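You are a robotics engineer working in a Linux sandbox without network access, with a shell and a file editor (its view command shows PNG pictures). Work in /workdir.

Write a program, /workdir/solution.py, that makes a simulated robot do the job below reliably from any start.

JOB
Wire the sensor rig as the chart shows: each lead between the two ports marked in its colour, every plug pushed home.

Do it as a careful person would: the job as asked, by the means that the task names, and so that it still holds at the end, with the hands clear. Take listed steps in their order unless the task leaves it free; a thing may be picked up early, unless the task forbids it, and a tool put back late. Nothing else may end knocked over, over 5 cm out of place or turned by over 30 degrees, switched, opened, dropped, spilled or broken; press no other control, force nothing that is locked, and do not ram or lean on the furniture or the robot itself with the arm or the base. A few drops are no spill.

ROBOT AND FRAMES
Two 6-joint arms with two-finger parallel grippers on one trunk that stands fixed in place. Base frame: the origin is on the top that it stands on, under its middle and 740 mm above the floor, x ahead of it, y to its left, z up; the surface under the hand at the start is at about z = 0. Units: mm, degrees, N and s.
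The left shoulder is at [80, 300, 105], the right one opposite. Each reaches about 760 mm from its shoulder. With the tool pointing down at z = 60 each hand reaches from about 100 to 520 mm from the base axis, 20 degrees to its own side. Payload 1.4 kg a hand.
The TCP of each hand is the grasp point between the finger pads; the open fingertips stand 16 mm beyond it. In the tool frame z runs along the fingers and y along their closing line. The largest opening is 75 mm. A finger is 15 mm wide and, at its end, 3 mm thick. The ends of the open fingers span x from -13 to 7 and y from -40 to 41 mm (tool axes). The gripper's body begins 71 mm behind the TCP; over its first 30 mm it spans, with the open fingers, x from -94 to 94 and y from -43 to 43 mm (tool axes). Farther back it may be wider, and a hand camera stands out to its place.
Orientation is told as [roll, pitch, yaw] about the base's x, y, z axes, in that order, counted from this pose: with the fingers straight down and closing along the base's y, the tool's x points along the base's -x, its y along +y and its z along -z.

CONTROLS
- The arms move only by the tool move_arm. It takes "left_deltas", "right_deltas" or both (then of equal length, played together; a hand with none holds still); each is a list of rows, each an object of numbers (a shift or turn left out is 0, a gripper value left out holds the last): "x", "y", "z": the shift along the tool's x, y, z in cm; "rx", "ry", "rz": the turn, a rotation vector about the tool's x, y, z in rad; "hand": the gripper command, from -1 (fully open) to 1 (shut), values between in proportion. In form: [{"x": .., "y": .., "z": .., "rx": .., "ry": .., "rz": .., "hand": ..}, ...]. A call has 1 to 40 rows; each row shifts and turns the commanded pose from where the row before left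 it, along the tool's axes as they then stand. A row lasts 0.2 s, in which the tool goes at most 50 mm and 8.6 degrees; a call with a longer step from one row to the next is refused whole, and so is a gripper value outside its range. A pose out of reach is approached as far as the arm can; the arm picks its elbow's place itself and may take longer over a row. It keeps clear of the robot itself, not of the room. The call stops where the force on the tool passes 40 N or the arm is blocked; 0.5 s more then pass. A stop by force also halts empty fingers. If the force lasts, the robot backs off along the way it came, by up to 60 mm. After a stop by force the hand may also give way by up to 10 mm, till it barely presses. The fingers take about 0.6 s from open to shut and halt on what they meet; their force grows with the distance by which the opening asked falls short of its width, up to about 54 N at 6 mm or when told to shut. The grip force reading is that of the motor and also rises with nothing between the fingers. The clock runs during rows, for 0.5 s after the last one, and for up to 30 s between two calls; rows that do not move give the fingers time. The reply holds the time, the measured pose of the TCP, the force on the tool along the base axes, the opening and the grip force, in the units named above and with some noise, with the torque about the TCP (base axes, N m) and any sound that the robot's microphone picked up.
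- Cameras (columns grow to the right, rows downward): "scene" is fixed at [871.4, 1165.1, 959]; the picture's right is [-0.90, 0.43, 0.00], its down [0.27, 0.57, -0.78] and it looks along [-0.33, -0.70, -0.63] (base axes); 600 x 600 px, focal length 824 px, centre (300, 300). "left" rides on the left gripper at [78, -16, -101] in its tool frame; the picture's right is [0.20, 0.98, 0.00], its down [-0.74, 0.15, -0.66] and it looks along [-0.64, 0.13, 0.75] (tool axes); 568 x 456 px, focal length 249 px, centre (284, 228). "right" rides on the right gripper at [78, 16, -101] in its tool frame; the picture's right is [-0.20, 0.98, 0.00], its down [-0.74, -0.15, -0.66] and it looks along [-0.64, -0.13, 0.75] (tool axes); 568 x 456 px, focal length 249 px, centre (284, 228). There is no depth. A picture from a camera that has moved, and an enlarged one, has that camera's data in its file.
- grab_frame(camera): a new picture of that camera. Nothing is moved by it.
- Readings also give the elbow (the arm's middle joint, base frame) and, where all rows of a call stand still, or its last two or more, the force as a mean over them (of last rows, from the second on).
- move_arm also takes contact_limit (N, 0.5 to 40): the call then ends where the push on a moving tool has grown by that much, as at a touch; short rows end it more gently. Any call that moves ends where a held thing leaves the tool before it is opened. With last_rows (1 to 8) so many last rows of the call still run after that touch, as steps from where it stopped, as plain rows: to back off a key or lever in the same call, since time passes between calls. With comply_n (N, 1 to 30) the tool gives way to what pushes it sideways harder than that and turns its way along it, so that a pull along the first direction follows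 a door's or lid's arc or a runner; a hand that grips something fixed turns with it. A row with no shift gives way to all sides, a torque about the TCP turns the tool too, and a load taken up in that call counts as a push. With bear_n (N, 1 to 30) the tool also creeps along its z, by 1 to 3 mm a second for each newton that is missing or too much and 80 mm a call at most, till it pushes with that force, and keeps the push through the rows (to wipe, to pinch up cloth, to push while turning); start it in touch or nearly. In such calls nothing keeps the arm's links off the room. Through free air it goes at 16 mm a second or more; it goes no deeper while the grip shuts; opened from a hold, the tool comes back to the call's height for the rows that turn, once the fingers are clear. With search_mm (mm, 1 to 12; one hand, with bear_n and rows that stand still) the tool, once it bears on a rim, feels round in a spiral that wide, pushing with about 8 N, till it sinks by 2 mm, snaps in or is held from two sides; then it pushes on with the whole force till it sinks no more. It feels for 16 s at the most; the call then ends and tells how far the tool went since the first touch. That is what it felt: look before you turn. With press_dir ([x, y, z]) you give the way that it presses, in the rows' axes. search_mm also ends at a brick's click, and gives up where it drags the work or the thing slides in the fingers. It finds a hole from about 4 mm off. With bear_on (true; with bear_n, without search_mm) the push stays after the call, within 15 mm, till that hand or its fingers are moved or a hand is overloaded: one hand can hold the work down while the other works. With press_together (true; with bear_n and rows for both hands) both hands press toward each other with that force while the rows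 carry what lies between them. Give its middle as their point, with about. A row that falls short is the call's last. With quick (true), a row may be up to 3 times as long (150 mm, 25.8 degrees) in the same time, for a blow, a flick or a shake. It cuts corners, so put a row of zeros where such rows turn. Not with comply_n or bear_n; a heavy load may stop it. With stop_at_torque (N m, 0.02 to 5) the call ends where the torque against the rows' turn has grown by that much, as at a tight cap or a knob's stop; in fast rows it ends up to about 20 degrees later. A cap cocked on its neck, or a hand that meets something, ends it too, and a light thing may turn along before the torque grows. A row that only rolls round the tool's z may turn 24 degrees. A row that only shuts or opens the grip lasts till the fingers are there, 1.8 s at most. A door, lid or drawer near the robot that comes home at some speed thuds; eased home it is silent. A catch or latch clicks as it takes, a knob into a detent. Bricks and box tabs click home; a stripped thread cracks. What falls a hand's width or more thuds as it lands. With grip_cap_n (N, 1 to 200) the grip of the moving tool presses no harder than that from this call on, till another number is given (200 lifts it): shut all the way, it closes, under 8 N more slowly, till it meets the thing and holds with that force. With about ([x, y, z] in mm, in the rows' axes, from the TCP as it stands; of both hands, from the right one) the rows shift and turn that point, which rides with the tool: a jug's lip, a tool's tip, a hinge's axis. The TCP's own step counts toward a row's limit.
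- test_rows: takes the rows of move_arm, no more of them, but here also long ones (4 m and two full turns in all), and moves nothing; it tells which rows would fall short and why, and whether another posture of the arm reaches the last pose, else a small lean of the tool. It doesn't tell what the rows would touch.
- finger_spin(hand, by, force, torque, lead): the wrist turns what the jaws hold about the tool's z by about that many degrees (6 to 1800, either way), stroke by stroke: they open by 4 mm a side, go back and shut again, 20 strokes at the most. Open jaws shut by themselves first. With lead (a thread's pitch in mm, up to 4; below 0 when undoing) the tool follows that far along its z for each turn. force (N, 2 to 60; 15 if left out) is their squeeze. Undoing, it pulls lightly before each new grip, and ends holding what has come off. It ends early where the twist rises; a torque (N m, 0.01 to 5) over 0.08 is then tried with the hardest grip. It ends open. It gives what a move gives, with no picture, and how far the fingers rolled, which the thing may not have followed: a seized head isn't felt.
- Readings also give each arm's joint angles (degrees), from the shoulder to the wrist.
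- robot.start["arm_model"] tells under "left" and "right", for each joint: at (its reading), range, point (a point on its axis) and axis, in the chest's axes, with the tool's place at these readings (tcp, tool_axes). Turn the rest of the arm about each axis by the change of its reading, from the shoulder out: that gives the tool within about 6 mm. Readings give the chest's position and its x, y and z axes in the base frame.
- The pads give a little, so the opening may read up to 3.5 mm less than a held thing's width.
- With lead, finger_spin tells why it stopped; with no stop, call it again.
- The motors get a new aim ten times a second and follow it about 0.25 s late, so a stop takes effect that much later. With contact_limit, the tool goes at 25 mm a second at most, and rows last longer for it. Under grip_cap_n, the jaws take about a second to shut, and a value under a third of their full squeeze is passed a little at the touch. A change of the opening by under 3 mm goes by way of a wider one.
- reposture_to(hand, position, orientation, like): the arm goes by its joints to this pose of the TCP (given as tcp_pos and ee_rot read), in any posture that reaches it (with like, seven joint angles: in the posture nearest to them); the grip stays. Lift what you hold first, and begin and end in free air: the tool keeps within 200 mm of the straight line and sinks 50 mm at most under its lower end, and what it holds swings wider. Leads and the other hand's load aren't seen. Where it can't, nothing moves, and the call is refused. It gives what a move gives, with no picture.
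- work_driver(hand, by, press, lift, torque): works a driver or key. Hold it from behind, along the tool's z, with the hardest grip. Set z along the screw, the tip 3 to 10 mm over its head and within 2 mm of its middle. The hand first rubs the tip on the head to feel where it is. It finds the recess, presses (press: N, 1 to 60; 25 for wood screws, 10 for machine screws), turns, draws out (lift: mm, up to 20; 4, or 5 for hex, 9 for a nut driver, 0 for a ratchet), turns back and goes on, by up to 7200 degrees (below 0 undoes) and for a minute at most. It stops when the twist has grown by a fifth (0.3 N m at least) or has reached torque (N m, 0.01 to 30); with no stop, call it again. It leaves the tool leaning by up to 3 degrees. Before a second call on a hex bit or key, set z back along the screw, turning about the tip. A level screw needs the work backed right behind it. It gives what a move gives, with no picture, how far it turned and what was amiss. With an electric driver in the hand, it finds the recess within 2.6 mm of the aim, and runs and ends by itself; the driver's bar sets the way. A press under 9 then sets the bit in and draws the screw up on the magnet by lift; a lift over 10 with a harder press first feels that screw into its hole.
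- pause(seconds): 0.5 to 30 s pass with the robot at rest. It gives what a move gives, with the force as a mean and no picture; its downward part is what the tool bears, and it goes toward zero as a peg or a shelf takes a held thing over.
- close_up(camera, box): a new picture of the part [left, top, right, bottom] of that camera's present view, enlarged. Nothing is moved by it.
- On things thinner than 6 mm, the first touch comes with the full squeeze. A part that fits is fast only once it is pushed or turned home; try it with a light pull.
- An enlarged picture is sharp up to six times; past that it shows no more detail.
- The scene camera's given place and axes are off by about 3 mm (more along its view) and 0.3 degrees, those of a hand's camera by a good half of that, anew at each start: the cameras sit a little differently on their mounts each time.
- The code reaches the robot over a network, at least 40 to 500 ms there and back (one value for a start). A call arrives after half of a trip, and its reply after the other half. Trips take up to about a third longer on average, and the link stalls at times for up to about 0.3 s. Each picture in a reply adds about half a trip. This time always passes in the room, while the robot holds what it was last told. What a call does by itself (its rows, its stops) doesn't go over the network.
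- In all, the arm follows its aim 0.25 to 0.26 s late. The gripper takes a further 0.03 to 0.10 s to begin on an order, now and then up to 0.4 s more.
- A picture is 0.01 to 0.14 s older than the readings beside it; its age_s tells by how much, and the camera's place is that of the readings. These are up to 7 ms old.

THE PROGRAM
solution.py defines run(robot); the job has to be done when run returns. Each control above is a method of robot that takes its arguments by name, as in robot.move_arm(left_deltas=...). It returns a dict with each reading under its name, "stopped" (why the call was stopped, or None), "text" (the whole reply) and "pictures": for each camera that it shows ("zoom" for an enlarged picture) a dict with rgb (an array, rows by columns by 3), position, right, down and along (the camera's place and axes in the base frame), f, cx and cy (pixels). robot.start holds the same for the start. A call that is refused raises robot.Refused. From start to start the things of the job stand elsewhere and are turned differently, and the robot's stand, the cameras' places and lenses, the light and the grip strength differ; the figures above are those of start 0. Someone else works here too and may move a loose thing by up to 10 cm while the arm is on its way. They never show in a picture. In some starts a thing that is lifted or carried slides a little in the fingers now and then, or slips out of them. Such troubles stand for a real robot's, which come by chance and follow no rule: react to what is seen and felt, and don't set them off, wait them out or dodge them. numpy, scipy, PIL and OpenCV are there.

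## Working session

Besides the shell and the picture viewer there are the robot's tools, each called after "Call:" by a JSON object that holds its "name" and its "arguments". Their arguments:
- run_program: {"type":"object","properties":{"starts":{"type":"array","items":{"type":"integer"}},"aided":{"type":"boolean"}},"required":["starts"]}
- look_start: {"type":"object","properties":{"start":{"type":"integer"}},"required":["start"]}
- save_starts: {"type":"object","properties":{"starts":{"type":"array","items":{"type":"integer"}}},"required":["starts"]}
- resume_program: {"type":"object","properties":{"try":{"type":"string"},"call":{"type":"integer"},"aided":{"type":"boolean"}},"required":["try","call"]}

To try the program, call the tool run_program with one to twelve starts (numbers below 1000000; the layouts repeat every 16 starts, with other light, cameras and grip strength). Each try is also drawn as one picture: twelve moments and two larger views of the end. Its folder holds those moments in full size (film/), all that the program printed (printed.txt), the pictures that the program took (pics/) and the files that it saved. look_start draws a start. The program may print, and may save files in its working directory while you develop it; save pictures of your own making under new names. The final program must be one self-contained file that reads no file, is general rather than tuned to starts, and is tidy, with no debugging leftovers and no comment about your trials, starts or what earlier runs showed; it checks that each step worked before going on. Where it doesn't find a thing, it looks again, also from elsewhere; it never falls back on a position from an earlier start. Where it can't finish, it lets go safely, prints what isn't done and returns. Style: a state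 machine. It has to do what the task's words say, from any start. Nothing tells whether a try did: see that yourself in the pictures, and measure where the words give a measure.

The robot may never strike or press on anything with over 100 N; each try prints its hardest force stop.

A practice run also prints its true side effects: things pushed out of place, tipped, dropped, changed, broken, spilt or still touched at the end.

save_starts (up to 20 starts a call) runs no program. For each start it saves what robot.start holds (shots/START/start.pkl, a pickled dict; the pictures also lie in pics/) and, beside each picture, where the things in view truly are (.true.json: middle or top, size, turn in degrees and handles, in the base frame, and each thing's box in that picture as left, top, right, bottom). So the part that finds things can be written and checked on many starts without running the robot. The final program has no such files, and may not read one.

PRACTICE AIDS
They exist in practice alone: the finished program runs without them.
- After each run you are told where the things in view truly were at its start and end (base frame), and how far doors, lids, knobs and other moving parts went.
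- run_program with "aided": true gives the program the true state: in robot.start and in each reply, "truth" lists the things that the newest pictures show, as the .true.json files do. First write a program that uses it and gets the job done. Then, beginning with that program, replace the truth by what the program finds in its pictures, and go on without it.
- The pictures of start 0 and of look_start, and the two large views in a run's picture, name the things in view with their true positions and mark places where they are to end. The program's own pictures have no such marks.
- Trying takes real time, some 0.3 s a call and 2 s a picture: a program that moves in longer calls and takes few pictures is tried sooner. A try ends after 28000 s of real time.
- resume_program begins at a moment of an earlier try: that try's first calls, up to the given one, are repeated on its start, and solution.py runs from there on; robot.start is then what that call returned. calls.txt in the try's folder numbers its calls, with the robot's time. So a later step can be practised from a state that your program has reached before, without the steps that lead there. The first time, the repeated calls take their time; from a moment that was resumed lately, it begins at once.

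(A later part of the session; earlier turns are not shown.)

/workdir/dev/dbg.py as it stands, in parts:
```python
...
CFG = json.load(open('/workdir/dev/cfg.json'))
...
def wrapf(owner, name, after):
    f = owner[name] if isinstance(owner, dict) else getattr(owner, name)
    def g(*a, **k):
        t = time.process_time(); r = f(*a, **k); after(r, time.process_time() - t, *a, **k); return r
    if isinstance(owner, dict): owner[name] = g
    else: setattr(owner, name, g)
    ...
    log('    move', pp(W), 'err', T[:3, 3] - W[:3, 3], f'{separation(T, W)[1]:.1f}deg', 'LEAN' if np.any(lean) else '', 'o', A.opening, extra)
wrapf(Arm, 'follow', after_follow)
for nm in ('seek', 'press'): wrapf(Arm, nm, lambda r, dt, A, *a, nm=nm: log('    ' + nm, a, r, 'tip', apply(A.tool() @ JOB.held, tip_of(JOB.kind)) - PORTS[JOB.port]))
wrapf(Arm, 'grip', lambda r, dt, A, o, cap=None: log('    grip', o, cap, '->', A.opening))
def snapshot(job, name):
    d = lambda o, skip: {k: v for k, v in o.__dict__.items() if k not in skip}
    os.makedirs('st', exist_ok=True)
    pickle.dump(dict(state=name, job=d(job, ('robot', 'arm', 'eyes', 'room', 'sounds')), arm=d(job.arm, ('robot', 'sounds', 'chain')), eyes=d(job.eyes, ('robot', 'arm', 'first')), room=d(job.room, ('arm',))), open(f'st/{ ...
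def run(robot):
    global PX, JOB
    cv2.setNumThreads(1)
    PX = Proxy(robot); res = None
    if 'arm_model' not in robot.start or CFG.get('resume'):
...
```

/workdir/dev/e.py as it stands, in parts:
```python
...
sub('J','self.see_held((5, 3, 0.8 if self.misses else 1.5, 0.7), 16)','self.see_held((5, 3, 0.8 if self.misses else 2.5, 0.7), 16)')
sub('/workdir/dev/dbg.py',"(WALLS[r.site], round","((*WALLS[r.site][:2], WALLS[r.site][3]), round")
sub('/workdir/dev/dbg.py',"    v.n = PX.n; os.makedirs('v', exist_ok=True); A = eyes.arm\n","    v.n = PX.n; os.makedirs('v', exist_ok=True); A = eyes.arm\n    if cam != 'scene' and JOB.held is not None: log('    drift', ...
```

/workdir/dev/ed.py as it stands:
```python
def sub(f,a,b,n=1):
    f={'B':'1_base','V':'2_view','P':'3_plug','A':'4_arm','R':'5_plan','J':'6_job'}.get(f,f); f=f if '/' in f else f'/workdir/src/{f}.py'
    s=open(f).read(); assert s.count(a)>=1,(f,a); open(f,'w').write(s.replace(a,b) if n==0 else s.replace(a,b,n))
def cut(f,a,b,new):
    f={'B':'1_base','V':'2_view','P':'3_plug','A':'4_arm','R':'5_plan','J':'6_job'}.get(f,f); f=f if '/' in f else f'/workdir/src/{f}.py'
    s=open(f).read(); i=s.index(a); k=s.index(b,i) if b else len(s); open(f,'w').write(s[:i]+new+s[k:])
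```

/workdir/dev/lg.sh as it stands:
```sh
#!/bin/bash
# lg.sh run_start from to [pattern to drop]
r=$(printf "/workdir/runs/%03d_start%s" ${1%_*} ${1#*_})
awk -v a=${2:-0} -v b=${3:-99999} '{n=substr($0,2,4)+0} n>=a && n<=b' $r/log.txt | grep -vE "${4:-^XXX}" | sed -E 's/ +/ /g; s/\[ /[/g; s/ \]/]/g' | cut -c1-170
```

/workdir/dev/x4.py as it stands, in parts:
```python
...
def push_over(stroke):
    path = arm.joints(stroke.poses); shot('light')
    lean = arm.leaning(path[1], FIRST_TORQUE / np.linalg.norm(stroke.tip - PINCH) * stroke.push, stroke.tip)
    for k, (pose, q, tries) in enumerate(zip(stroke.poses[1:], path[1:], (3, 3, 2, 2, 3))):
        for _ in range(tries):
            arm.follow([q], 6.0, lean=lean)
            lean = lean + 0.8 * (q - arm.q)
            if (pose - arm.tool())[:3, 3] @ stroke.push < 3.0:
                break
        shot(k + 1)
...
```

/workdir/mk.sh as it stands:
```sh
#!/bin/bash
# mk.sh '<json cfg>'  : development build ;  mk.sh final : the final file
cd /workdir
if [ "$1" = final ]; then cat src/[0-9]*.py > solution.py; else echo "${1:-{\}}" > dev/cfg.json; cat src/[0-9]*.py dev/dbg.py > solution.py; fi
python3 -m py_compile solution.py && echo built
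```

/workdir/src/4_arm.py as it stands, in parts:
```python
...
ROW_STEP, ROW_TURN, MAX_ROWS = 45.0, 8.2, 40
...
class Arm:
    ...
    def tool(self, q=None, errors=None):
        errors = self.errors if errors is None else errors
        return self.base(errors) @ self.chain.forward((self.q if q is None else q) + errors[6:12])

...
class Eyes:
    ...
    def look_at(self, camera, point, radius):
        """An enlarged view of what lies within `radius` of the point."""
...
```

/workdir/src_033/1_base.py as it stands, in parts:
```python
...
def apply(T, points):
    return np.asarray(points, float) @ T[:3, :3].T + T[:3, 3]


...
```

Call:
{"name": "resume_program", "arguments": {"try": "037_start0", "call": 83, "aided": true}}

```text
start 0: the program ran to its end; ended at 178 s after 6 calls; force stops 0; side effects: none; picture: runs/038_start0/film.png
truly, at the start (base frame, mm): blue lead middle [433.0, 585.0, 3.0]; blue plug middle [380.0, 481.0, 5.0], turned -18.0 degrees; blue plug middle [418.0, 469.0, 5.0], turned -18.0 degrees; yellow lead middle [617.0, 454.0, 3.0]; yellow plug middle [531.0, 371.0, 6.0], turned -37.0 degrees; yellow plug middle [563.0, 347.0, 6.0], turned -37.0 degrees; red lead middle [678.0, 392.0, 3.0]; red plug middle [584.0, 321.0, 6.0], turned -43.0 degrees; red plug middle [613.0, 294.0, 6.0], turned -43.0 degrees; green lead middle [10.0, 70.0, 3.0]; green plug middle [90.0, 171.0, 7.0], turned -47.0 degrees; green plug middle [117.0, 141.0, 7.0], turned -47.0 degrees; purple lead middle [98.0, -18.0, 3.0]; purple plug middle [206.0, 29.0, 5.0], turned -76.0 degrees; purple plug middle [215.0, -10.0, 5.0], turned -76.0 degrees; orange lead middle [145.0, -150.0, 3.0]
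truly, at the end (base frame, mm): blue lead middle [433.0, 585.0, 3.0]; blue plug middle [380.0, 481.0, 5.0], turned -18.0 degrees; blue plug middle [418.0, 469.0, 5.0], turned -18.0 degrees; yellow lead middle [608.0, 463.0, 3.0]; yellow plug middle [529.0, 375.0, 6.0], turned -31.0 degrees; yellow plug middle [540.0, 365.0, 6.0], turned -39.0 degrees; red lead middle [483.0, 344.0, 17.0]; red plug middle [509.0, 486.0, 6.0], turned -168.0 degrees; red plug middle [448.0, 205.0, 48.0], turned -35.0 degrees; green lead middle [10.0, 70.0, 3.0]; green plug middle [90.0, 171.0, 7.0], turned -47.0 degrees; green plug middle [117.0, 141.0, 7.0], turned -47.0 degrees; orange lead middle [145.0, -150.0, 3.0]; orange plug middle [233.0, -70.0, 6.0], turned -57.0 degrees; orange plug middle [255.0, -103.0, 6.0], turned -57.0 degrees; wiring chart middle [654.0, 73.0, 133.0], turned -152.0 degrees
```

View /workdir/v/a.png

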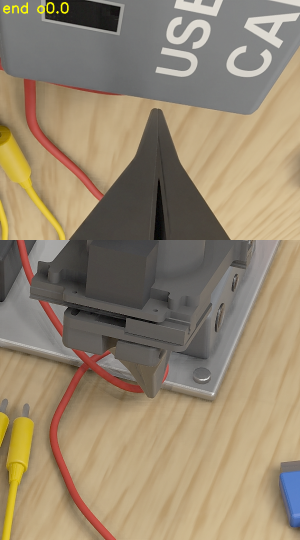

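```bash
cd /workdir; python3 - <<'EOF'
import sys; sys.path.insert(0,'dev')
from ed import *
sub('/workdir/dev/dbg.py',"wrapf(Arm, 'follow', after_follow)","""wrapf(Arm, 'follow', after_follow)
SHOTS = []
def stroke_shot(r, dt, A, path, step=ROW_STEP, rest=0, lean=0.0, opening=None):
    if not (CFG.get('shots') and np.any(lean) and JOB.tether is not None and len(SHOTS) < CFG['shots']): return
    q = A.q; ims = []
    for cam, rad in (('left', 42), ('scene', 130)):
        v = JOB.eyes.look_at(cam, apply(A.tool(), (2, 0, 16)), rad); im = np.clip(255 * (v.rgb / 255.) ** 0.6, 0, 255).astype(np.uint8)
        ims.append(cv2.resize(im, (240, 192 if cam == 'left' else 240), interpolation=cv2.INTER_AREA))
    A.q = q; im = np.vstack(ims); cv2.putText(im, f'{PX.n} o{A.opening}', (4, 14), 0, 0.5, (255, 255, 0), 1); SHOTS.append(im)
    cv2.imwrite('shots.png', np.hstack(SHOTS)[..., ::-1])
wrapf(Arm, 'follow', stroke_shot)""")
import json
by={}
for base in (0,1,3):
    by[str(base+16)]={"shots":7}
    for k,(l,t) in enumerate(((7,80),(13,120),(22,180))): by[str(base+32+16*k)]={"set":{"LIGHT":l,"FIRST_TORQUE":t}}
open('/tmp/cfg.json','w').write(json.dumps({"plugs":2,"time":215,"film":False,"order":["red","blue","yellow","green","orange","purple"],"by":by}))
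EOF
./mk.sh "$(cat /tmp/cfg.json)"
```

```text
built
```

Call:
{"name": "run_program", "arguments": {"starts": [16,19,32,33,35,48,49,51,64,65]}}

```text
start 16: the program ran to its end; ended at 239 s after 165 calls; force stops 0; side effects: none; picture: runs/039_start16/film.png
truly, at the start (base frame, mm): blue lead middle [433.0, 585.0, 3.0]; blue plug middle [380.0, 481.0, 5.0], turned -18.0 degrees; blue plug middle [418.0, 469.0, 5.0], turned -18.0 degrees; yellow lead middle [617.0, 454.0, 3.0]; yellow plug middle [531.0, 371.0, 6.0], turned -37.0 degrees; yellow plug middle [563.0, 347.0, 6.0], turned -37.0 degrees; red lead middle [678.0, 392.0, 3.0]; red plug middle [584.0, 321.0, 6.0], turned -43.0 degrees; red plug middle [613.0, 294.0, 6.0], turned -43.0 degrees; green lead middle [10.0, 70.0, 3.0]; green plug middle [90.0, 171.0, 7.0], turned -47.0 degrees; green plug middle [117.0, 141.0, 7.0], turned -47.0 degrees; purple lead middle [98.0, -18.0, 3.0]; purple plug middle [206.0, 29.0, 5.0], turned -76.0 degrees; purple plug middle [215.0, -10.0, 5.0], turned -76.0 degrees; orange lead middle [145.0, -150.0, 3.0]
truly, at the end (base frame, mm): blue lead middle [433.0, 585.0, 3.0]; blue plug middle [380.0, 481.0, 5.0], turned -18.0 degrees; blue plug middle [418.0, 469.0, 5.0], turned -18.0 degrees; yellow lead middle [615.0, 455.0, 3.0]; yellow plug middle [537.0, 368.0, 6.0], turned -30.0 degrees; yellow plug middle [555.0, 351.0, 6.0], turned -38.0 degrees; red lead middle [440.0, 287.0, 87.0]; red plug middle [487.0, 382.0, 6.0], turned 11.0 degrees; green lead middle [10.0, 70.0, 3.0]; green plug middle [90.0, 171.0, 7.0], turned -47.0 degrees; green plug middle [117.0, 141.0, 7.0], turned -47.0 degrees; purple lead middle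 [98.0, -18.0, 3.0]; wiring chart middle [654.0, 73.0, 133.0], turned -152.0 degrees; marker ball middle [714.0, 658.0, 13.0], turned -135.0 degrees
plugs 1 setbacks {'red': 6} sim 239s real 546s cpu 30s

start 19: the program ran to its end; ended at 232 s after 156 calls; force stops 0; side effects: none; picture: runs/039_start19/film.png
truly, at the start (base frame, mm): blue lead middle [506.0, 504.0, 3.0]; blue plug middle [397.0, 461.0, 5.0], turned -59.0 degrees; blue plug middle [417.0, 427.0, 5.0], turned -59.0 degrees; yellow lead middle [644.0, 488.0, 3.0]; yellow plug middle [564.0, 399.0, 6.0], turned -33.0 degrees; yellow plug middle [597.0, 378.0, 6.0], turned -33.0 degrees; red lead middle [700.0, 371.0, 3.0]; red plug middle [595.0, 317.0, 6.0], turned -53.0 degrees; red plug middle [619.0, 285.0, 6.0], turned -53.0 degrees; green lead middle [18.0, 22.0, 3.0]; green plug middle [89.0, 128.0, 7.0], turned -43.0 degrees; green plug middle [118.0, 101.0, 7.0], turned -43.0 degrees; purple lead middle [140.0, -52.0, 3.0]; purple plug middle [232.0, 21.0, 5.0], turned -62.0 degrees; purple plug middle [251.0, -15.0, 5.0], turned -62.0 degrees; orange lead middle [292.0, -188.0, 3.0]
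truly, at the end (base frame, mm): blue lead middle [506.0, 504.0, 3.0]; blue plug middle [397.0, 461.0, 5.0], turned -59.0 degrees; blue plug middle [417.0, 427.0, 5.0], turned -59.0 degrees; yellow lead middle [637.0, 490.0, 3.0]; yellow plug middle [562.0, 400.0, 6.0], turned -33.0 degrees; yellow plug middle [571.0, 389.0, 6.0], turned -40.0 degrees; red lead middle [433.0, 288.0, 69.0]; red plug middle [464.0, 387.0, 6.0], turned -134.0 degrees; red plug middle [421.0, 179.0, 56.0], turned -13.0 degrees; green lead middle [18.0, 22.0, 3.0]; green plug middle [89.0, 128.0, 7.0], turned -43.0 degrees; green plug middle [118.0, 101.0, 7.0], turned -43.0 degrees; purple lead middle [140.0, -52.0, 3.0]; purple plug middle [232.0, 21.0, 5.0], turned -62.0 degrees; purple plug middle [251.0, -15.0, 5.0], turned -62.0 degrees; orange lead middle [292.0, -188.0, 3.0]
plugs 1 setbacks {'red': 4} sim 232s real 519s cpu 29s

start 32: the program ran to its end; ended at 228 s after 129 calls; force stops 0; side effects: red lead a is still touched; red lead is still touched; picture: runs/039_start32/film.png
truly, at the start (base frame, mm): blue lead middle [433.0, 585.0, 3.0]; blue plug middle [380.0, 481.0, 5.0], turned -18.0 degrees; blue plug middle [418.0, 469.0, 5.0], turned -18.0 degrees; yellow lead middle [617.0, 454.0, 3.0]; yellow plug middle [531.0, 371.0, 6.0], turned -37.0 degrees; yellow plug middle [563.0, 347.0, 6.0], turned -37.0 degrees; red lead middle [678.0, 392.0, 3.0]; red plug middle [584.0, 321.0, 6.0], turned -43.0 degrees; red plug middle [613.0, 294.0, 6.0], turned -43.0 degrees; green lead middle [10.0, 70.0, 3.0]; green plug middle [90.0, 171.0, 7.0], turned -47.0 degrees; green plug middle [117.0, 141.0, 7.0], turned -47.0 degrees; purple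 lead middle [98.0, -18.0, 3.0]; purple plug middle [206.0, 29.0, 5.0], turned -76.0 degrees; purple plug middle [215.0, -10.0, 5.0], turned -76.0 degrees; orange lead middle [145.0, -150.0, 3.0]
truly, at the end (base frame, mm): blue lead middle [433.0, 585.0, 3.0]; blue plug middle [380.0, 481.0, 5.0], turned -18.0 degrees; blue plug middle [418.0, 469.0, 5.0], turned -18.0 degrees; yellow lead middle [615.0, 455.0, 3.0]; yellow plug middle [531.0, 371.0, 6.0], turned -37.0 degrees; yellow plug middle [557.0, 349.0, 6.0], turned -36.0 degrees; red lead middle [367.0, 191.0, 110.0]; red plug middle [356.0, 245.0, 56.0], turned -160.0 degrees; red plug middle [422.0, 179.0, 56.0], turned -55.0 degrees; green lead middle [10.0, 70.0, 3.0]; green plug middle [90.0, 171.0, 7.0], turned -47.0 degrees; green plug middle [117.0, 141.0, 7.0], turned -47.0 degrees; purple lead middle [98.0, -18.0, 3.0]; purple plug middle [206.0, 29.0, 5.0], turned -76.0 degrees; orange plug middle [233.0, -70.0, 6.0], turned -57.0 degrees; orange plug middle [255.0, -103.0, 6.0], turned -57.0 degrees
plugs 1 setbacks {'red': 2} sim 228s real 590s cpu 24s

start 33: the program ran to its end; ended at 196 s after 122 calls; force stops 0; side effects: none; picture: runs/039_start33/film.png
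truly, at the start (base frame, mm): blue lead middle [522.0, 567.0, 3.0]; blue plug middle [433.0, 490.0, 5.0], turned -39.0 degrees; blue plug middle [464.0, 465.0, 5.0], turned -39.0 degrees; yellow lead middle [633.0, 482.0, 3.0]; yellow plug middle [554.0, 392.0, 6.0], turned -32.0 degrees; yellow plug middle [588.0, 371.0, 6.0], turned -32.0 degrees; red lead middle [680.0, 386.0, 3.0]; red plug middle [590.0, 310.0, 6.0], turned -40.0 degrees; red plug middle [620.0, 284.0, 6.0], turned -40.0 degrees; green lead middle [9.0, -6.0, 3.0]; green plug middle [93.0, 91.0, 7.0], turned -50.0 degrees; green plug middle [119.0, 60.0, 7.0], turned -50.0 degrees; purple lead middle [89.0, -43.0, 3.0]; purple plug middle [186.0, 32.0, 5.0], turned -57.0 degrees; purple plug middle [195.0, -8.0, 5.0], turned -55.0 degrees; orange lead middle [145.0, -126.0, 3.0]
truly, at the end (base frame, mm): blue lead middle [522.0, 567.0, 3.0]; blue plug middle [433.0, 490.0, 5.0], turned -39.0 degrees; blue plug middle [464.0, 465.0, 5.0], turned -39.0 degrees; yellow lead middle [626.0, 483.0, 3.0]; yellow plug middle [554.0, 392.0, 6.0], turned -32.0 degrees; yellow plug middle [562.0, 382.0, 6.0], turned -38.0 degrees; red lead middle [367.0, 187.0, 90.0]; red plug middle [356.0, 246.0, 56.0], turned -151.0 degrees; red plug middle [421.0, 179.0, 56.0], turned -54.0 degrees; green lead middle [9.0, -6.0, 3.0]; green plug middle [93.0, 91.0, 7.0], turned -50.0 degrees; green plug middle [119.0, 60.0, 7.0], turned -50.0 degrees; purple lead middle [89.0, -43.0, 3.0]; purple plug middle [186.0, 32.0, 5.0], turned -57.0 degrees; purple plug middle [195.0, -8.0, 5.0], turned -55.0 degrees; orange lead middle [145.0, -126.0, 3.0]
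plugs 2 setbacks {'red': 2} sim 196s real 481s cpu 23s

start 35: the program ran to its end; ended at 194 s after 106 calls; force stops 0; side effects: none; picture: runs/039_start35/film.png
truly, at the start (base frame, mm): blue lead middle [506.0, 504.0, 3.0]; blue plug middle [397.0, 461.0, 5.0], turned -59.0 degrees; blue plug middle [417.0, 427.0, 5.0], turned -59.0 degrees; yellow lead middle [644.0, 488.0, 3.0]; yellow plug middle [564.0, 399.0, 6.0], turned -33.0 degrees; yellow plug middle [597.0, 378.0, 6.0], turned -33.0 degrees; red lead middle [700.0, 371.0, 3.0]; red plug middle [595.0, 317.0, 6.0], turned -53.0 degrees; red plug middle [619.0, 285.0, 6.0], turned -53.0 degrees; green lead middle [18.0, 22.0, 3.0]; green plug middle [89.0, 128.0, 7.0], turned -43.0 degrees; green plug middle [118.0, 101.0, 7.0], turned -43.0 degrees; purple lead middle [140.0, -52.0, 3.0]; purple plug middle [232.0, 21.0, 5.0], turned -62.0 degrees; purple plug middle [251.0, -15.0, 5.0], turned -62.0 degrees; orange lead middle [292.0, -188.0, 3.0]
truly, at the end (base frame, mm): blue lead middle [506.0, 504.0, 3.0]; blue plug middle [397.0, 461.0, 5.0], turned -59.0 degrees; blue plug middle [417.0, 427.0, 5.0], turned -59.0 degrees; yellow lead middle [637.0, 490.0, 3.0]; yellow plug middle [563.0, 399.0, 6.0], turned -33.0 degrees; yellow plug middle [573.0, 388.0, 6.0], turned -38.0 degrees; red lead middle [361.0, 184.0, 103.0]; red plug middle [356.0, 245.0, 55.0], turned -160.0 degrees; red plug middle [422.0, 179.0, 56.0], turned -54.0 degrees; green lead middle [18.0, 22.0, 3.0]; green plug middle [89.0, 128.0, 7.0], turned -43.0 degrees; green plug middle [118.0, 101.0, 7.0], turned -43.0 degrees; purple lead middle [140.0, -52.0, 3.0]; purple plug middle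 [232.0, 21.0, 5.0], turned -62.0 degrees; purple plug middle [251.0, -15.0, 5.0], turned -62.0 degrees; orange lead middle [292.0, -188.0, 3.0]
plugs 2 setbacks {'red': 2} sim 194s real 453s cpu 22s

start 48: the program ran to its end; ended at 178 s after 106 calls; force stops 0; side effects: none; picture: runs/039_start48/film.png
truly, at the start (base frame, mm): blue lead middle [433.0, 585.0, 3.0]; blue plug middle [380.0, 481.0, 5.0], turned -18.0 degrees; blue plug middle [418.0, 469.0, 5.0], turned -18.0 degrees; yellow lead middle [617.0, 454.0, 3.0]; yellow plug middle [531.0, 371.0, 6.0], turned -37.0 degrees; yellow plug middle [563.0, 347.0, 6.0], turned -37.0 degrees; red lead middle [678.0, 392.0, 3.0]; red plug middle [584.0, 321.0, 6.0], turned -43.0 degrees; red plug middle [613.0, 294.0, 6.0], turned -43.0 degrees; green lead middle [10.0, 70.0, 3.0]; green plug middle [90.0, 171.0, 7.0], turned -47.0 degrees; green plug middle [117.0, 141.0, 7.0], turned -47.0 degrees; purple lead middle [98.0, -18.0, 3.0]; purple plug middle [206.0, 29.0, 5.0], turned -76.0 degrees; purple plug middle [215.0, -10.0, 5.0], turned -76.0 degrees; orange lead middle [145.0, -150.0, 3.0]
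truly, at the end (base frame, mm): blue lead middle [433.0, 585.0, 3.0]; blue plug middle [380.0, 481.0, 5.0], turned -18.0 degrees; blue plug middle [418.0, 469.0, 5.0], turned -18.0 degrees; yellow lead middle [615.0, 455.0, 3.0]; yellow plug middle [531.0, 371.0, 6.0], turned -37.0 degrees; yellow plug middle [560.0, 348.0, 6.0], turned -31.0 degrees; red lead middle [367.0, 193.0, 69.0]; red plug middle [355.0, 245.0, 55.0], turned -123.0 degrees; red plug middle [421.0, 179.0, 55.0], turned -55.0 degrees; green lead middle [10.0, 70.0, 3.0]; green plug middle [90.0, 171.0, 7.0], turned -47.0 degrees; green plug middle [117.0, 141.0, 7.0], turned -47.0 degrees; purple lead middle [98.0, -18.0, 3.0]; purple plug middle [206.0, 29.0, 5.0], turned -76.0 degrees; purple plug middle [215.0, -10.0, 5.0], turned -76.0 degrees; orange lead middle [145.0, -150.0, 3.0]
plugs 2 setbacks {'red': 2} sim 178s real 410s cpu 21s

start 49: the program ran to its end; ended at 193 s after 110 calls; force stops 0; side effects: none; picture: runs/039_start49/film.png
truly, at the start (base frame, mm): blue lead middle [522.0, 567.0, 3.0]; blue plug middle [433.0, 490.0, 5.0], turned -39.0 degrees; blue plug middle [464.0, 465.0, 5.0], turned -39.0 degrees; yellow lead middle [633.0, 482.0, 3.0]; yellow plug middle [554.0, 392.0, 6.0], turned -32.0 degrees; yellow plug middle [588.0, 371.0, 6.0], turned -32.0 degrees; red lead middle [680.0, 386.0, 3.0]; red plug middle [590.0, 310.0, 6.0], turned -40.0 degrees; red plug middle [620.0, 284.0, 6.0], turned -40.0 degrees; green lead middle [9.0, -6.0, 3.0]; green plug middle [93.0, 91.0, 7.0], turned -50.0 degrees; green plug middle [119.0, 60.0, 7.0], turned -50.0 degrees; purple lead middle [89.0, -43.0, 3.0]; purple plug middle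 [186.0, 32.0, 5.0], turned -57.0 degrees; purple plug middle [195.0, -8.0, 5.0], turned -55.0 degrees; orange lead middle [145.0, -126.0, 3.0]
truly, at the end (base frame, mm): blue lead middle [522.0, 567.0, 3.0]; blue plug middle [433.0, 490.0, 5.0], turned -39.0 degrees; blue plug middle [464.0, 465.0, 5.0], turned -39.0 degrees; yellow lead middle [627.0, 483.0, 3.0]; yellow plug middle [554.0, 392.0, 6.0], turned -32.0 degrees; yellow plug middle [566.0, 379.0, 6.0], turned -38.0 degrees; red lead middle [361.0, 183.0, 104.0]; red plug middle [356.0, 245.0, 56.0], turned -162.0 degrees; red plug middle [421.0, 179.0, 56.0], turned -55.0 degrees; green lead middle [9.0, -6.0, 3.0]; green plug middle [93.0, 91.0, 7.0], turned -50.0 degrees; green plug middle [119.0, 60.0, 7.0], turned -50.0 degrees; purple lead middle [89.0, -43.0, 3.0]; purple plug middle [186.0, 32.0, 5.0], turned -57.0 degrees; purple plug middle [195.0, -8.0, 5.0], turned -55.0 degrees; orange lead middle [145.0, -126.0, 3.0]
plugs 2 setbacks {'red': 2} sim 193s real 441s cpu 25s

start 51: the program ran to its end; ended at 218 s after 113 calls; force stops 0; side effects: none; picture: runs/039_start51/film.png
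truly, at the start (base frame, mm): blue lead middle [506.0, 504.0, 3.0]; blue plug middle [397.0, 461.0, 5.0], turned -59.0 degrees; blue plug middle [417.0, 427.0, 5.0], turned -59.0 degrees; yellow lead middle [644.0, 488.0, 3.0]; yellow plug middle [564.0, 399.0, 6.0], turned -33.0 degrees; yellow plug middle [597.0, 378.0, 6.0], turned -33.0 degrees; red lead middle [700.0, 371.0, 3.0]; red plug middle [595.0, 317.0, 6.0], turned -53.0 degrees; red plug middle [619.0, 285.0, 6.0], turned -53.0 degrees; green lead middle [18.0, 22.0, 3.0]; green plug middle [89.0, 128.0, 7.0], turned -43.0 degrees; green plug middle [118.0, 101.0, 7.0], turned -43.0 degrees; purple lead middle [140.0, -52.0, 3.0]; purple plug middle [232.0, 21.0, 5.0], turned -62.0 degrees; purple plug middle [251.0, -15.0, 5.0], turned -62.0 degrees; orange lead middle [292.0, -188.0, 3.0]
truly, at the end (base frame, mm): blue lead middle [506.0, 504.0, 3.0]; blue plug middle [397.0, 461.0, 5.0], turned -59.0 degrees; blue plug middle [417.0, 427.0, 5.0], turned -59.0 degrees; yellow lead middle [637.0, 489.0, 3.0]; yellow plug middle [564.0, 399.0, 6.0], turned -32.0 degrees; yellow plug middle [572.0, 388.0, 6.0], turned -39.0 degrees; red lead middle [380.0, 230.0, 79.0]; red plug middle [357.0, 247.0, 57.0], turned -73.0 degrees; red plug middle [422.0, 179.0, 56.0], turned -55.0 degrees; green lead middle [18.0, 22.0, 3.0]; green plug middle [89.0, 128.0, 7.0], turned -43.0 degrees; green plug middle [118.0, 101.0, 7.0], turned -43.0 degrees; purple lead middle [140.0, -52.0, 3.0]; purple plug middle [232.0, 21.0, 5.0], turned -62.0 degrees; purple plug middle [251.0, -15.0, 5.0], turned -62.0 degrees; orange lead middle [292.0, -188.0, 3.0]
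plugs 2 setbacks {'red': 2} sim 217s real 465s cpu 22s

start 64: the program ran to its end; ended at 233 s after 114 calls; force stops 0; side effects: red lead a is still touched; picture: runs/039_start64/film.png
truly, at the start (base frame, mm): blue lead middle [433.0, 585.0, 3.0]; blue plug middle [380.0, 481.0, 5.0], turned -18.0 degrees; blue plug middle [418.0, 469.0, 5.0], turned -18.0 degrees; yellow lead middle [617.0, 454.0, 3.0]; yellow plug middle [531.0, 371.0, 6.0], turned -37.0 degrees; yellow plug middle [563.0, 347.0, 6.0], turned -37.0 degrees; red lead middle [678.0, 392.0, 3.0]; red plug middle [584.0, 321.0, 6.0], turned -43.0 degrees; red plug middle [613.0, 294.0, 6.0], turned -43.0 degrees; green lead middle [10.0, 70.0, 3.0]; green plug middle [90.0, 171.0, 7.0], turned -47.0 degrees; green plug middle [117.0, 141.0, 7.0], turned -47.0 degrees; purple lead middle [98.0, -18.0, 3.0]; purple plug middle [206.0, 29.0, 5.0], turned -76.0 degrees; orange lead middle [145.0, -150.0, 3.0]; wiring chart middle [654.0, 73.0, 133.0], turned -152.0 degrees
truly, at the end (base frame, mm): blue lead middle [433.0, 585.0, 3.0]; blue plug middle [380.0, 481.0, 5.0], turned -18.0 degrees; blue plug middle [418.0, 469.0, 5.0], turned -18.0 degrees; yellow lead middle [615.0, 454.0, 3.0]; yellow plug middle [531.0, 371.0, 6.0], turned -37.0 degrees; yellow plug middle [556.0, 348.0, 6.0], turned -36.0 degrees; red lead middle [371.0, 212.0, 80.0]; red plug middle [363.0, 249.0, 59.0], turned 150.0 degrees; red plug middle [422.0, 179.0, 56.0], turned -56.0 degrees; green lead middle [10.0, 70.0, 3.0]; green plug middle [90.0, 171.0, 7.0], turned -47.0 degrees; green plug middle [117.0, 141.0, 7.0], turned -47.0 degrees; purple lead middle [98.0, -18.0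, 3.0]; orange plug middle [233.0, -70.0, 6.0], turned -57.0 degrees; orange plug middle [255.0, -103.0, 6.0], turned -57.0 degrees; wiring chart middle [654.0, 73.0, 133.0], turned -152.0 degrees
plugs 1 setbacks {'red': 2} sim 233s real 564s cpu 22s

start 65: the program ran to its end; ended at 166 s after 100 calls; force stops 0; side effects: none; picture: runs/039_start65/film.png
truly, at the start (base frame, mm): blue lead middle [522.0, 567.0, 3.0]; blue plug middle [433.0, 490.0, 5.0], turned -39.0 degrees; blue plug middle [464.0, 465.0, 5.0], turned -39.0 degrees; yellow lead middle [633.0, 482.0, 3.0]; yellow plug middle [554.0, 392.0, 6.0], turned -32.0 degrees; yellow plug middle [588.0, 371.0, 6.0], turned -32.0 degrees; red lead middle [680.0, 386.0, 3.0]; red plug middle [590.0, 310.0, 6.0], turned -40.0 degrees; red plug middle [620.0, 284.0, 6.0], turned -40.0 degrees; green lead middle [9.0, -6.0, 3.0]; green plug middle [93.0, 91.0, 7.0], turned -50.0 degrees; green plug middle [119.0, 60.0, 7.0], turned -50.0 degrees; purple lead middle [89.0, -43.0, 3.0]; purple plug middle [186.0, 32.0, 5.0], turned -57.0 degrees; purple plug middle [195.0, -8.0, 5.0], turned -55.0 degrees; orange lead middle [145.0, -126.0, 3.0]
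truly, at the end (base frame, mm): blue lead middle [522.0, 567.0, 3.0]; blue plug middle [433.0, 490.0, 5.0], turned -39.0 degrees; blue plug middle [464.0, 465.0, 5.0], turned -39.0 degrees; yellow lead middle [632.0, 482.0, 3.0]; yellow plug middle [554.0, 392.0, 6.0], turned -32.0 degrees; yellow plug middle [578.0, 377.0, 6.0], turned -38.0 degrees; red lead middle [449.0, 246.0, 112.0]; red plug middle [355.0, 245.0, 55.0], turned -90.0 degrees; green lead middle [9.0, -6.0, 3.0]; green plug middle [93.0, 91.0, 7.0], turned -50.0 degrees; green plug middle [119.0, 60.0, 7.0], turned -50.0 degrees; purple lead middle [89.0, -43.0, 3.0]; purple plug middle [186.0, 32.0, 5.0], turned -57.0 degrees; purple plug middle [195.0, -8.0, 5.0], turned -55.0 degrees; orange lead middle [145.0, -126.0, 3.0]; orange plug middle [227.0, -43.0, 6.0], turned -54.0 degrees
plugs 2 setbacks {'red': 2} sim 166s real 393s cpu 23s
```

```bash
cd /workdir; for s in 32 33 35 48 49 51 64 65; do echo "== $s"; dev/sm.sh 39_$s 20 99999 | cut -c1-700; done; python3 -c "
import cv2,numpy as np
a=cv2.imread('runs/039_start16/shots.png'); b=cv2.imread('runs/039_start19/shots.png'); cv2.imwrite('v/a.png',a)"
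```

```text
== 32
L20:.92(-240,58,6;1) L21:.95(-241,98,6;1) @21PICK L23:.96(-243,98,6;2) @27LAY_DOWN ->(-223,-58;-33) @31PICK L33:.90(-218,-64,6;-27) H38:90>89c8,13 W(-153,-66;0,-33) H55:20>16c1,19 @55LINE_UP H57:16>16c1,19 @57TOUCH seek[-1.2 1.4 -0.9] press[-1.2 -0. 1.4] @66LINE_UP H68:16>16c2,18 @68TOUCH seek[-1.7 2.8 -2.1] press[-2.7 4.2 0.5] @76LINE_UP H78:16>17c1,19 @78TOUCH *snap* seek[3.8 0.8 -8.2] 
@86 155s SEARCH red 8 L88:.95(-213,60,6;151) @88PICK L90:.81(-212,61,6;152) @94LAY_DOWN ->(-249,-47;50) @98PICK L100:.88(-261,-59,6;-152) H105:75>75c6,14 W(-153,-66;0,-19) H122:20>20c-0,19 @122LINE_UP H124:21>21c0,17 @124TOUCH *snap* seek[1.5 0. -9.1]
== 33
L20:.91(-240,111,6;5) L21:.97(-237,72,6;5) @21PICK L23:.95(-243,111,6;5) @27LAY_DOWN ->(-221,-59;-53) @31PICK L33:.79(-222,-55,6;-43) H38:95>94c8,11 W(-153,-78;0,-38) H51:20>5c1,17 @51LINE_UP H53:5>4c1,17 @53TOUCH *snap* seek[3.7 0.2 -6.8] 
@62 99s SEARCH red 8 L64:.96(-254,164,6;135) @64PICK L66:.86(-260,165,5;134) @70LAY_DOWN ->(-247,-45;49) @74PICK L76:.94(-261,-57,6;-153) H81:85>86c8,12 W(-153,-78;0,-30) H99:20>18c-0,19 @99LINE_UP H101:18>18c-1,19 @101TOUCH seek[-1.8 2. 0.5] press[-2.1 2.5 2.3] @111LINE_UP H113:18>19c0,18 @113TOUCH *snap* seek[2.1 -0.1 -7.4] 

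== 35
L20:.96(-245,70,6;-8) L21:.96(-239,110,6;-8) @21PICK L23:.91(-241,110,6;-8) @27LAY_DOWN ->(-222,-38;-35) @31PICK L33:.77(-223,-38,6;-31) H38:95>91c8,6 W(-153,-66;0,-35) H53:20>12c-1,16 @53LINE_UP H55:12>12c-1,16 @55TOUCH *snap* seek[1.4 1.1 -8.3] 
@62 115s SEARCH red 8 L64:.95(-194,52,6;148) @64PICK L66:.82(-192,54,6;148) @70LAY_DOWN ->(-250,-48;50) @74PICK L76:.88(-260,-61,6;-151) H81:85>84c10,11 W(-153,-66;0,-28) H97:20>20c0,21 @97LINE_UP H99:20>20c-0,21 @99TOUCH *snap* seek[1.9 1.2 -8.8] 

== 48
L20:.97(-240,99,6;1) L21:.97(-239,59,6;1) @21PICK L23:.96(-242,98,6;2) @27LAY_DOWN ->(-222,-59;-33) @31PICK L33:.92(-219,-60,6;-27) H38:90>90c6,11 W(-153,-66;0,-34) H53:20>15c-3,20 @53LINE_UP H55:15>14c-3,20 @55TOUCH *snap* seek[1.9 0.5 -8.2] 
@61 106s SEARCH red 8 L63:.95(-209,55,6;153) @63PICK L65:.84(-208,56,6;154) @69LAY_DOWN ->(-248,-46;50) @73PICK L75:.95(-258,-55,5;-154) H80:85>86c12,12 W(-153,-66;0,-30) H97:20>8c-1,20 @97LINE_UP H99:8>9c-3,24 @99TOUCH *snap* seek[1.6 0.5 -9.9] 

== 49
L20:.96(-217,102,6;5) L21:.96(-213,62,6;5) L22:.39(59,-52,14;89) L23:.31(59,-89,14;-89) @23PICK L25:.93(-244,112,6;5) L27:.92(-244,112,6;5) @31LAY_DOWN ->(-223,-58;-33) @35PICK L37:.89(-218,-62,6;-30) H42:94>92c5,11 W(-153,-78;0,-36) H59:20>17c-2,19 @59LINE_UP H61:17>17c-2,18 @61TOUCH *snap* seek[0.7 -0.1 -8.7] 
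@67 114s SEARCH red 8 L69:.94(-167,45,14;143) @69PICK L71:.86(-193,61,6;144) @75LAY_DOWN ->(-249,-66;52) @79PICK L81:.94(-259,-74,5;-146) H86:85>85c8,12 W(-153,-78;0,-29) H100:20>22c-2,24 @100LINE_UP H102:22>21c-2,24 @102TOUCH *snap* seek[1.4 0.1 -9.1] 

== 51

@20 50s SEARCH red 2 L22:.66(-239,109,6;-8) @22PICK L24:.91(-241,109,6;-8) @28LAY_DOWN ->(-222,-38;-35) @32PICK L34:.79(-225,-35,6;-32) H39:96>93c11,10 W(-153,-66;0,-37) H56:20>16c6,16 @56LINE_UP H58:16>15c6,16 @58TOUCH *snap* seek[3.5 1. -7.9] 
@66 129s SEARCH red 8 L68:.96(-201,62,6;147) @68PICK L70:.89(-200,57,8;-31 e9) @74LAY_DOWN ->(-82,-196;-63) @78PICK L80:.84(-81,-193,5;-175) L82:.84(-84,-193,5;-175) H86:85>84c7,11 W(-153,-78;0,-28) H103:20>20c-2,21 @103LINE_UP H105:20>20c-3,22 @105TOUCH seek[-0.6 0.6 -6.6] *snap* press[-8. 1.2 -10.] 

== 64
L20:.97(-240,58,6;1) L21:.97(-241,98,6;1) @21PICK L23:.96(-242,99,6;2) @27LAY_DOWN ->(-222,-59;-33) @31PICK L33:.89(-220,-62,5;-26) H38:90>89c8,11 W(-153,-66;0,-33) H55:20>12c-0,20 @55LINE_UP H57:12>12c-0,20 @57TOUCH *snap* seek[1.2 1.2 -7.6] 
@66 118s SEARCH red 8 L68:.95(-210,54,6;153) @68PICK L70:.84(-210,55,6;154) @74LAY_DOWN ->(-249,-47;50) @78PICK L80:.88(-257,-58,6;-152) H84:80>80c10,13 W(-153,-66;0,-24) H103:20>13c12,17 @103LINE_UP H105:13>13c11,18 @105TOUCH seek[-0.6 1.9 -11.6] press[-9.1 3.9 -26.4] press[-8.9 4.3 -27.] seek[-10.5 7.7 -28.2] press[-10.5 6. -26.] press[-10.9 6.6 -27.] @114LINE_UP
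== 65
L20:.96(-236,71,6;5) L21:.88(-241,111,6;5) @21PICK L23:.97(-244,111,6;5) @27LAY_DOWN ->(-221,-79;-31) @31PICK L33:.94(-225,-85,6;-18) H38:91>91c10,12 W(-153,-78;0,-35) H54:20>12c0,21 @54LINE_UP H56:12>12c0,21 @56TOUCH *snap* seek[2. 1.1 -9.2] 
@63 103s SEARCH red 8 L65:.94(-222,76,6;-151) @65PICK L67:.28(-210,64,6;30) 
@67 110s SEARCH red 8 L70:.84(-281,34,6;-157) @70PICK L72:.85(-284,34,6;-158) H77:70>70c7,16 W(-153,-78;0,-14) H93:20>16c-1,22 @93LINE_UP H95:16>16c-1,22 @95TOUCH *snap* seek[0.9 0.3 -11.1] 
```

View /workdir/v/a.png

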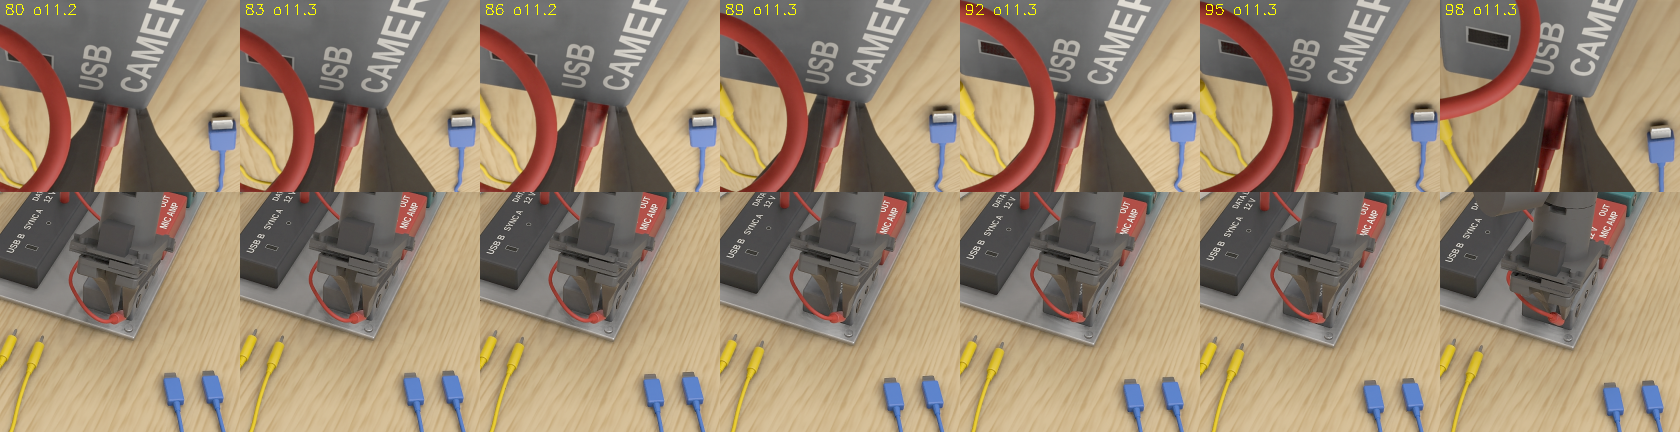

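```bash
cd /workdir; dev/lg.sh 37_2 119 160 'spots|drift|STOPPED'; dev/lg.sh 37_3 210 217 'spots|drift|STOPPED'
```

```text
[119 255.9] loose v119 q 0.90 [-150.1 -142.5 5.] az 0 el 0 roll 0 (0.1s) T dz -0.0 dxy [2. 11.] tilt 90.2/90
[119 255.9] grasp ('[-159.1 -142.5 15.] az 0 el 5 roll 0', 33.0, 0, True) (0.1s)
[119 255.9] STATE pick blue 6
[119 255.9] grasp ('[-159.1 -142.5 15.] az 0 el 5 roll 0', 33.0, 0, True) (0.2s)
[120 262.5] move [-159.1 -142.6 50.1] az 0 el 5 roll 0 err [1.1 1.2 -0.3] 0.4deg o 33.10 
[121 262.5] loose v121 q 0.91 [-147.9 -143.5 4.7] az -0 el -0 roll -2 (0.2s) T dz -0.3 dxy [4. 10.] tilt 89.6/90
[121 262.5] grasp ('[-156.8 -143.5 14.8] az -0 el 5 roll 0', 33.0, 0, True) (0.2s)
[122 265.4] move [-156.8 -143.5 14.9] az -0 el 5 roll 0 err [-0.1 0.7 1.8] 0.4deg o 33.10 
[123 266.5] move [-156.8 -143.5 14.9] az -0 el 5 roll 0 err [-0.3 0.6 1.7] 0.3deg o 33.10 
[124 267.9] grip 0.00 60.00 -> 16.10
[125 269.4] move [-156.8 -143.5 49.9] az -0 el 5 roll 0 err [1.2 -0.4 -6.3] 1.0deg o 16.10 tip [-122.1 -143.9 32.]
[126 269.4] held v126 q 1.00 phi 85>86.7 c [6.1 2.1 16.1] tip [30.1 2.1 17.5] o 16.10 (0.5s) T dz -3.8 dxy [3. 10.] tilt 92.2/91
[126 269.4] STATE turn blue 6
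[126 269.4] stroke ((-153, -78, 0), 3, 35, '[-183. -75.9 43.5] az 0 el -25 roll 0') (0.3s)
[127 273.3] move [-248. -76. 72.9] az -0 el -25 roll 0 err [0.6 -0.1 -1.5] 0.6deg o 16.10 tip [-227.1 -78.2 43.]
[128 275.2] move [-183. -76. 43.6] az -0 el -25 roll 0 err [0.8 0.1 -4.9] 1.1deg o 16.10 tip [-161.7 -78. 10.6]
[129 276.3] move [-183. -76. 43.6] az -0 el -25 roll 0 err [1.6 -0.5 -3.4] 1.2deg o 16.10 tip [-160.8 -78.7 12.2]
[130 277.4] move [-183. -76. 43.6] az -0 el -25 roll 0 err [0.6 -0.4 -0.4] 1.2deg o 16.10 tip [-161.9 -78.6 15.1]
[131 279.2] grip 0.00 1.00 -> 17.10
[132 281.6] move [-166.3 -76. 46.5] az -0 el -25 roll 0 err [-4.5 -0.2 3.5] 0.4deg LEAN o 17.10 tip [-150.8 -78.2 21.5]
[133 282.7] move [-166.3 -76. 46.5] az -0 el -25 roll 0 err [-3.6 0.1 3.4] 0.7deg LEAN o 17.10 tip [-150.2 -77.7 21.2]
[134 284.3] move [-166.3 -76. 46.5] az -0 el -25 roll 0 err [-1.2 1.2 1.7] 0.6deg LEAN o 17.10 tip [-147.9 -76.9 19.4]
[135 286.1] move [-159.6 -76. 49.3] az -0 el -25 roll 0 err [3.1 0.3 -3.] 0.8deg LEAN o 17.10 tip [-136.1 -78.1 18.1]
[136 287.4] move [-156.6 -75.9 49.2] az -0 el -15 roll 0 err [1. -0.4 -1.2] 0.2deg LEAN o 17.20 tip [-131.2 -78.4 23.2]
[137 288.8] move [-154.3 -75.9 47.1] az -0 el -5 roll 0 err [-1.9 -0.3 0.9] 0.2deg LEAN o 17.20 tip [-128.1 -78.5 27.7]
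[138 290.1] move [-153.4 -75.9 44.5] az -0 el 3 roll 0 err [-3.8 -0.3 4.] 1.4deg LEAN o 17.20 tip [-126.6 -78.3 31.9]
[139 291.2] move [-153.4 -75.9 44.5] az -0 el 3 roll 0 err [-3.6 -0.2 3.9] 1.1deg LEAN o 17.10 tip [-126.4 -78.1 31.9]
[140 292.3] move [-153.4 -75.9 44.5] az -0 el 3 roll 0 err [-3.5 -0. 3.7] 0.7deg LEAN o 17.10 tip [-126.2 -78.1 31.9]
[141 293.9] grip 0.00 60.00 -> 15.70
[142 296.2] move [-188.4 -75.9 74.5] az -0 el 3 roll 0 err [-1.3 0.1 4.2] 0.7deg o 15.70 tip [-180.5 -76.2 42.6]
[143 296.2] held v143 q 1.00 phi 20>25.0 c [-7. 2.2 26.2] tip [3.1 2.2 47.9] o 15.70 (0.7s) T dz -6.4 dxy [0. 11.] tilt 28.2/26
[143 296.2] STATE line_up blue 6
[144 300.6] move [-114.6 -46.9 100.9] az -0 el -25 roll 0 err [0.6 1.5 -2.9] 0.8deg o 15.70 tip [-130.8 -47.5 53.]
[145 300.6] held v145 q 1.00 phi 25>24.5 c [-6.6 2.2 25.6] tip [3.3 2.2 47.5] o 15.70 (0.6s) T dz -4.3 dxy [-3. 11.] tilt 0.2/1
[145 300.6] port [([1.4, 0.3], 0.89)]
[145 300.6] STATE touch blue 6
[146 303.3] move [-114.7 -46.7 91.] az -0 el -24 roll 0 err [0.6 0.5 -0.2] 0.3deg o 15.70 tip [-130.5 -48.4 46.1]
[147 305.0] move [-114.7 -46.7 79.1] az -0 el -24 roll 0 err [0.8 0.5 1.6] 0.3deg o 15.70 tip [-130.4 -48.5 36.]
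[147 305.0] STATE push blue 6
[148 322.6] seek (24.0, 5.0) False tip [-2.5 4.1 -5.4]
[149 324.9] press (12.0,) None tip [-4.3 0.1 -2.1]
[150 326.2] move [-114.8 -46.4 99.5] az 1 el -31 roll -0 err [0.4 0.3 -7.6] 0.4deg o 15.70 tip [-135.6 -48.7 49.2]
[150 326.2] STATE line_up blue 6
[151 327.5] move [-115.3 -46.9 100.7] az -0 el -24 roll 0 err [1.8 2.4 -4.] 0.9deg o 15.70 tip [-129.9 -46. 52.1]
[152 327.5] held v152 q 1.00 phi 24>24.6 c [-6.7 2.2 25.8] tip [3.2 2.2 47.7] o 15.70 (0.6s) T dz -4.2 dxy [-3. 11.] tilt 0.8/1
[152 327.5] port [([0.5, -0.4], 0.9)]
[152 327.5] STATE touch blue 6
[153 331.5] move [-114.9 -47.3 89.6] az -0 el -25 roll 0 err [0.7 1.2 -3.7] 0.7deg o 15.70 tip [-130.8 -47.7 41.1]
[154 332.6] move [-114.9 -47.3 89.6] az -0 el -25 roll 0 err [0.4 1.3 -1.3] 0.7deg o 15.70 tip [-131.1 -47.6 43.5]
[155 333.6] move [-114.9 -47.3 89.6] az -0 el -25 roll 0 err [-0.6 0.4 -1.] 0.7deg o 15.70 tip [-132.1 -48.7 43.8]
[156 335.3] move [-114.9 -47.4 80.] az -0 el -25 roll 0 err [-0.3 1.3 2.3] 0.9deg o 15.70 tip [-132. -47.6 37.5]
[157 336.5] move [-117. -47.6 85.4] az -0 el -25 roll 0 err [1.3 0.6 -0.9] 0.7deg o 15.70 tip [-130.2 -48.4 41.4]
[158 337.6] move [-117. -47.6 85.4] az -0 el -25 roll 0 err [0.4 0.4 0.8] 0.7deg o 15.70 tip [-131.2 -48.6 43.2]
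[158 337.6] STATE push blue 6
[159 341.6] heard snap
[159 341.6] seek (24.0, 5.0) True tip [-2.6 -0.8 -10.7]
[159 341.6] STATE release blue 6
[160 342.9] grip 29.70 None -> 30.00
[210 309.7] loose v210 q 0.97 [-191.1 -144.1 5.] az -15 el 0 roll -1 (0.2s) T dz -0.0 dxy [-5. -7.] tilt 90.1/90
[210 309.7] grasp ('[-199.7 -141.7 15.1] az -15 el 5 roll 0', 33.0, 0, True) (0.2s)
[210 309.7] STATE pick blue 6
[210 309.7] grasp ('[-199.7 -141.7 15.1] az -15 el 5 roll 0', 33.0, 0, True) (0.2s)
[211 315.1] move [-199.8 -141.8 50.1] az -15 el 5 roll 0 err [-0.9 -2.1 1.5] 0.3deg o 32.80 
[212 315.1] loose v212 q 0.84 [-193.3 -134.5 5.3] az -14 el -1 roll 0 (0.3s) T dz 0.3 dxy [-7. 2.] tilt 89.1/90
[212 315.1] grasp ('[-201.8 -132.3 15.6] az -14 el 4 roll 0', 33.0, 0, True) (0.2s)
[213 317.7] move [-201.9 -132.4 15.6] az -14 el 4 roll 0 err [-1.9 -2.4 2.3] 0.4deg o 32.80 
[214 318.5] move [-201.9 -132.4 15.6] az -14 el 4 roll 0 err [-1. -0.3 1.] 0.3deg o 32.90 
[215 319.5] grip 0.00 60.00 -> 16.20
[216 320.7] move [-201.9 -132.4 50.6] az -14 el 4 roll 0 err [0.3 -1.1 -5.3] 0.7deg o 16.20 tip [-168.7 -141.6 34.1]
[217 320.7] held v217 q 1.00 phi 85>87.8 c [6.3 -0. 15.1] tip [30.3 -0. 16.1] o 16.20 (0.7s) T dz -2.2 dxy [-8. 4.] tilt 92.4/91
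[217 320.7] STATE turn blue 6
[217 320.7] stroke ((-153, -78, 0), 3, 35, '[-183.3 -78. 42.6] az 0 el -26 roll 0') (0.5s)
```

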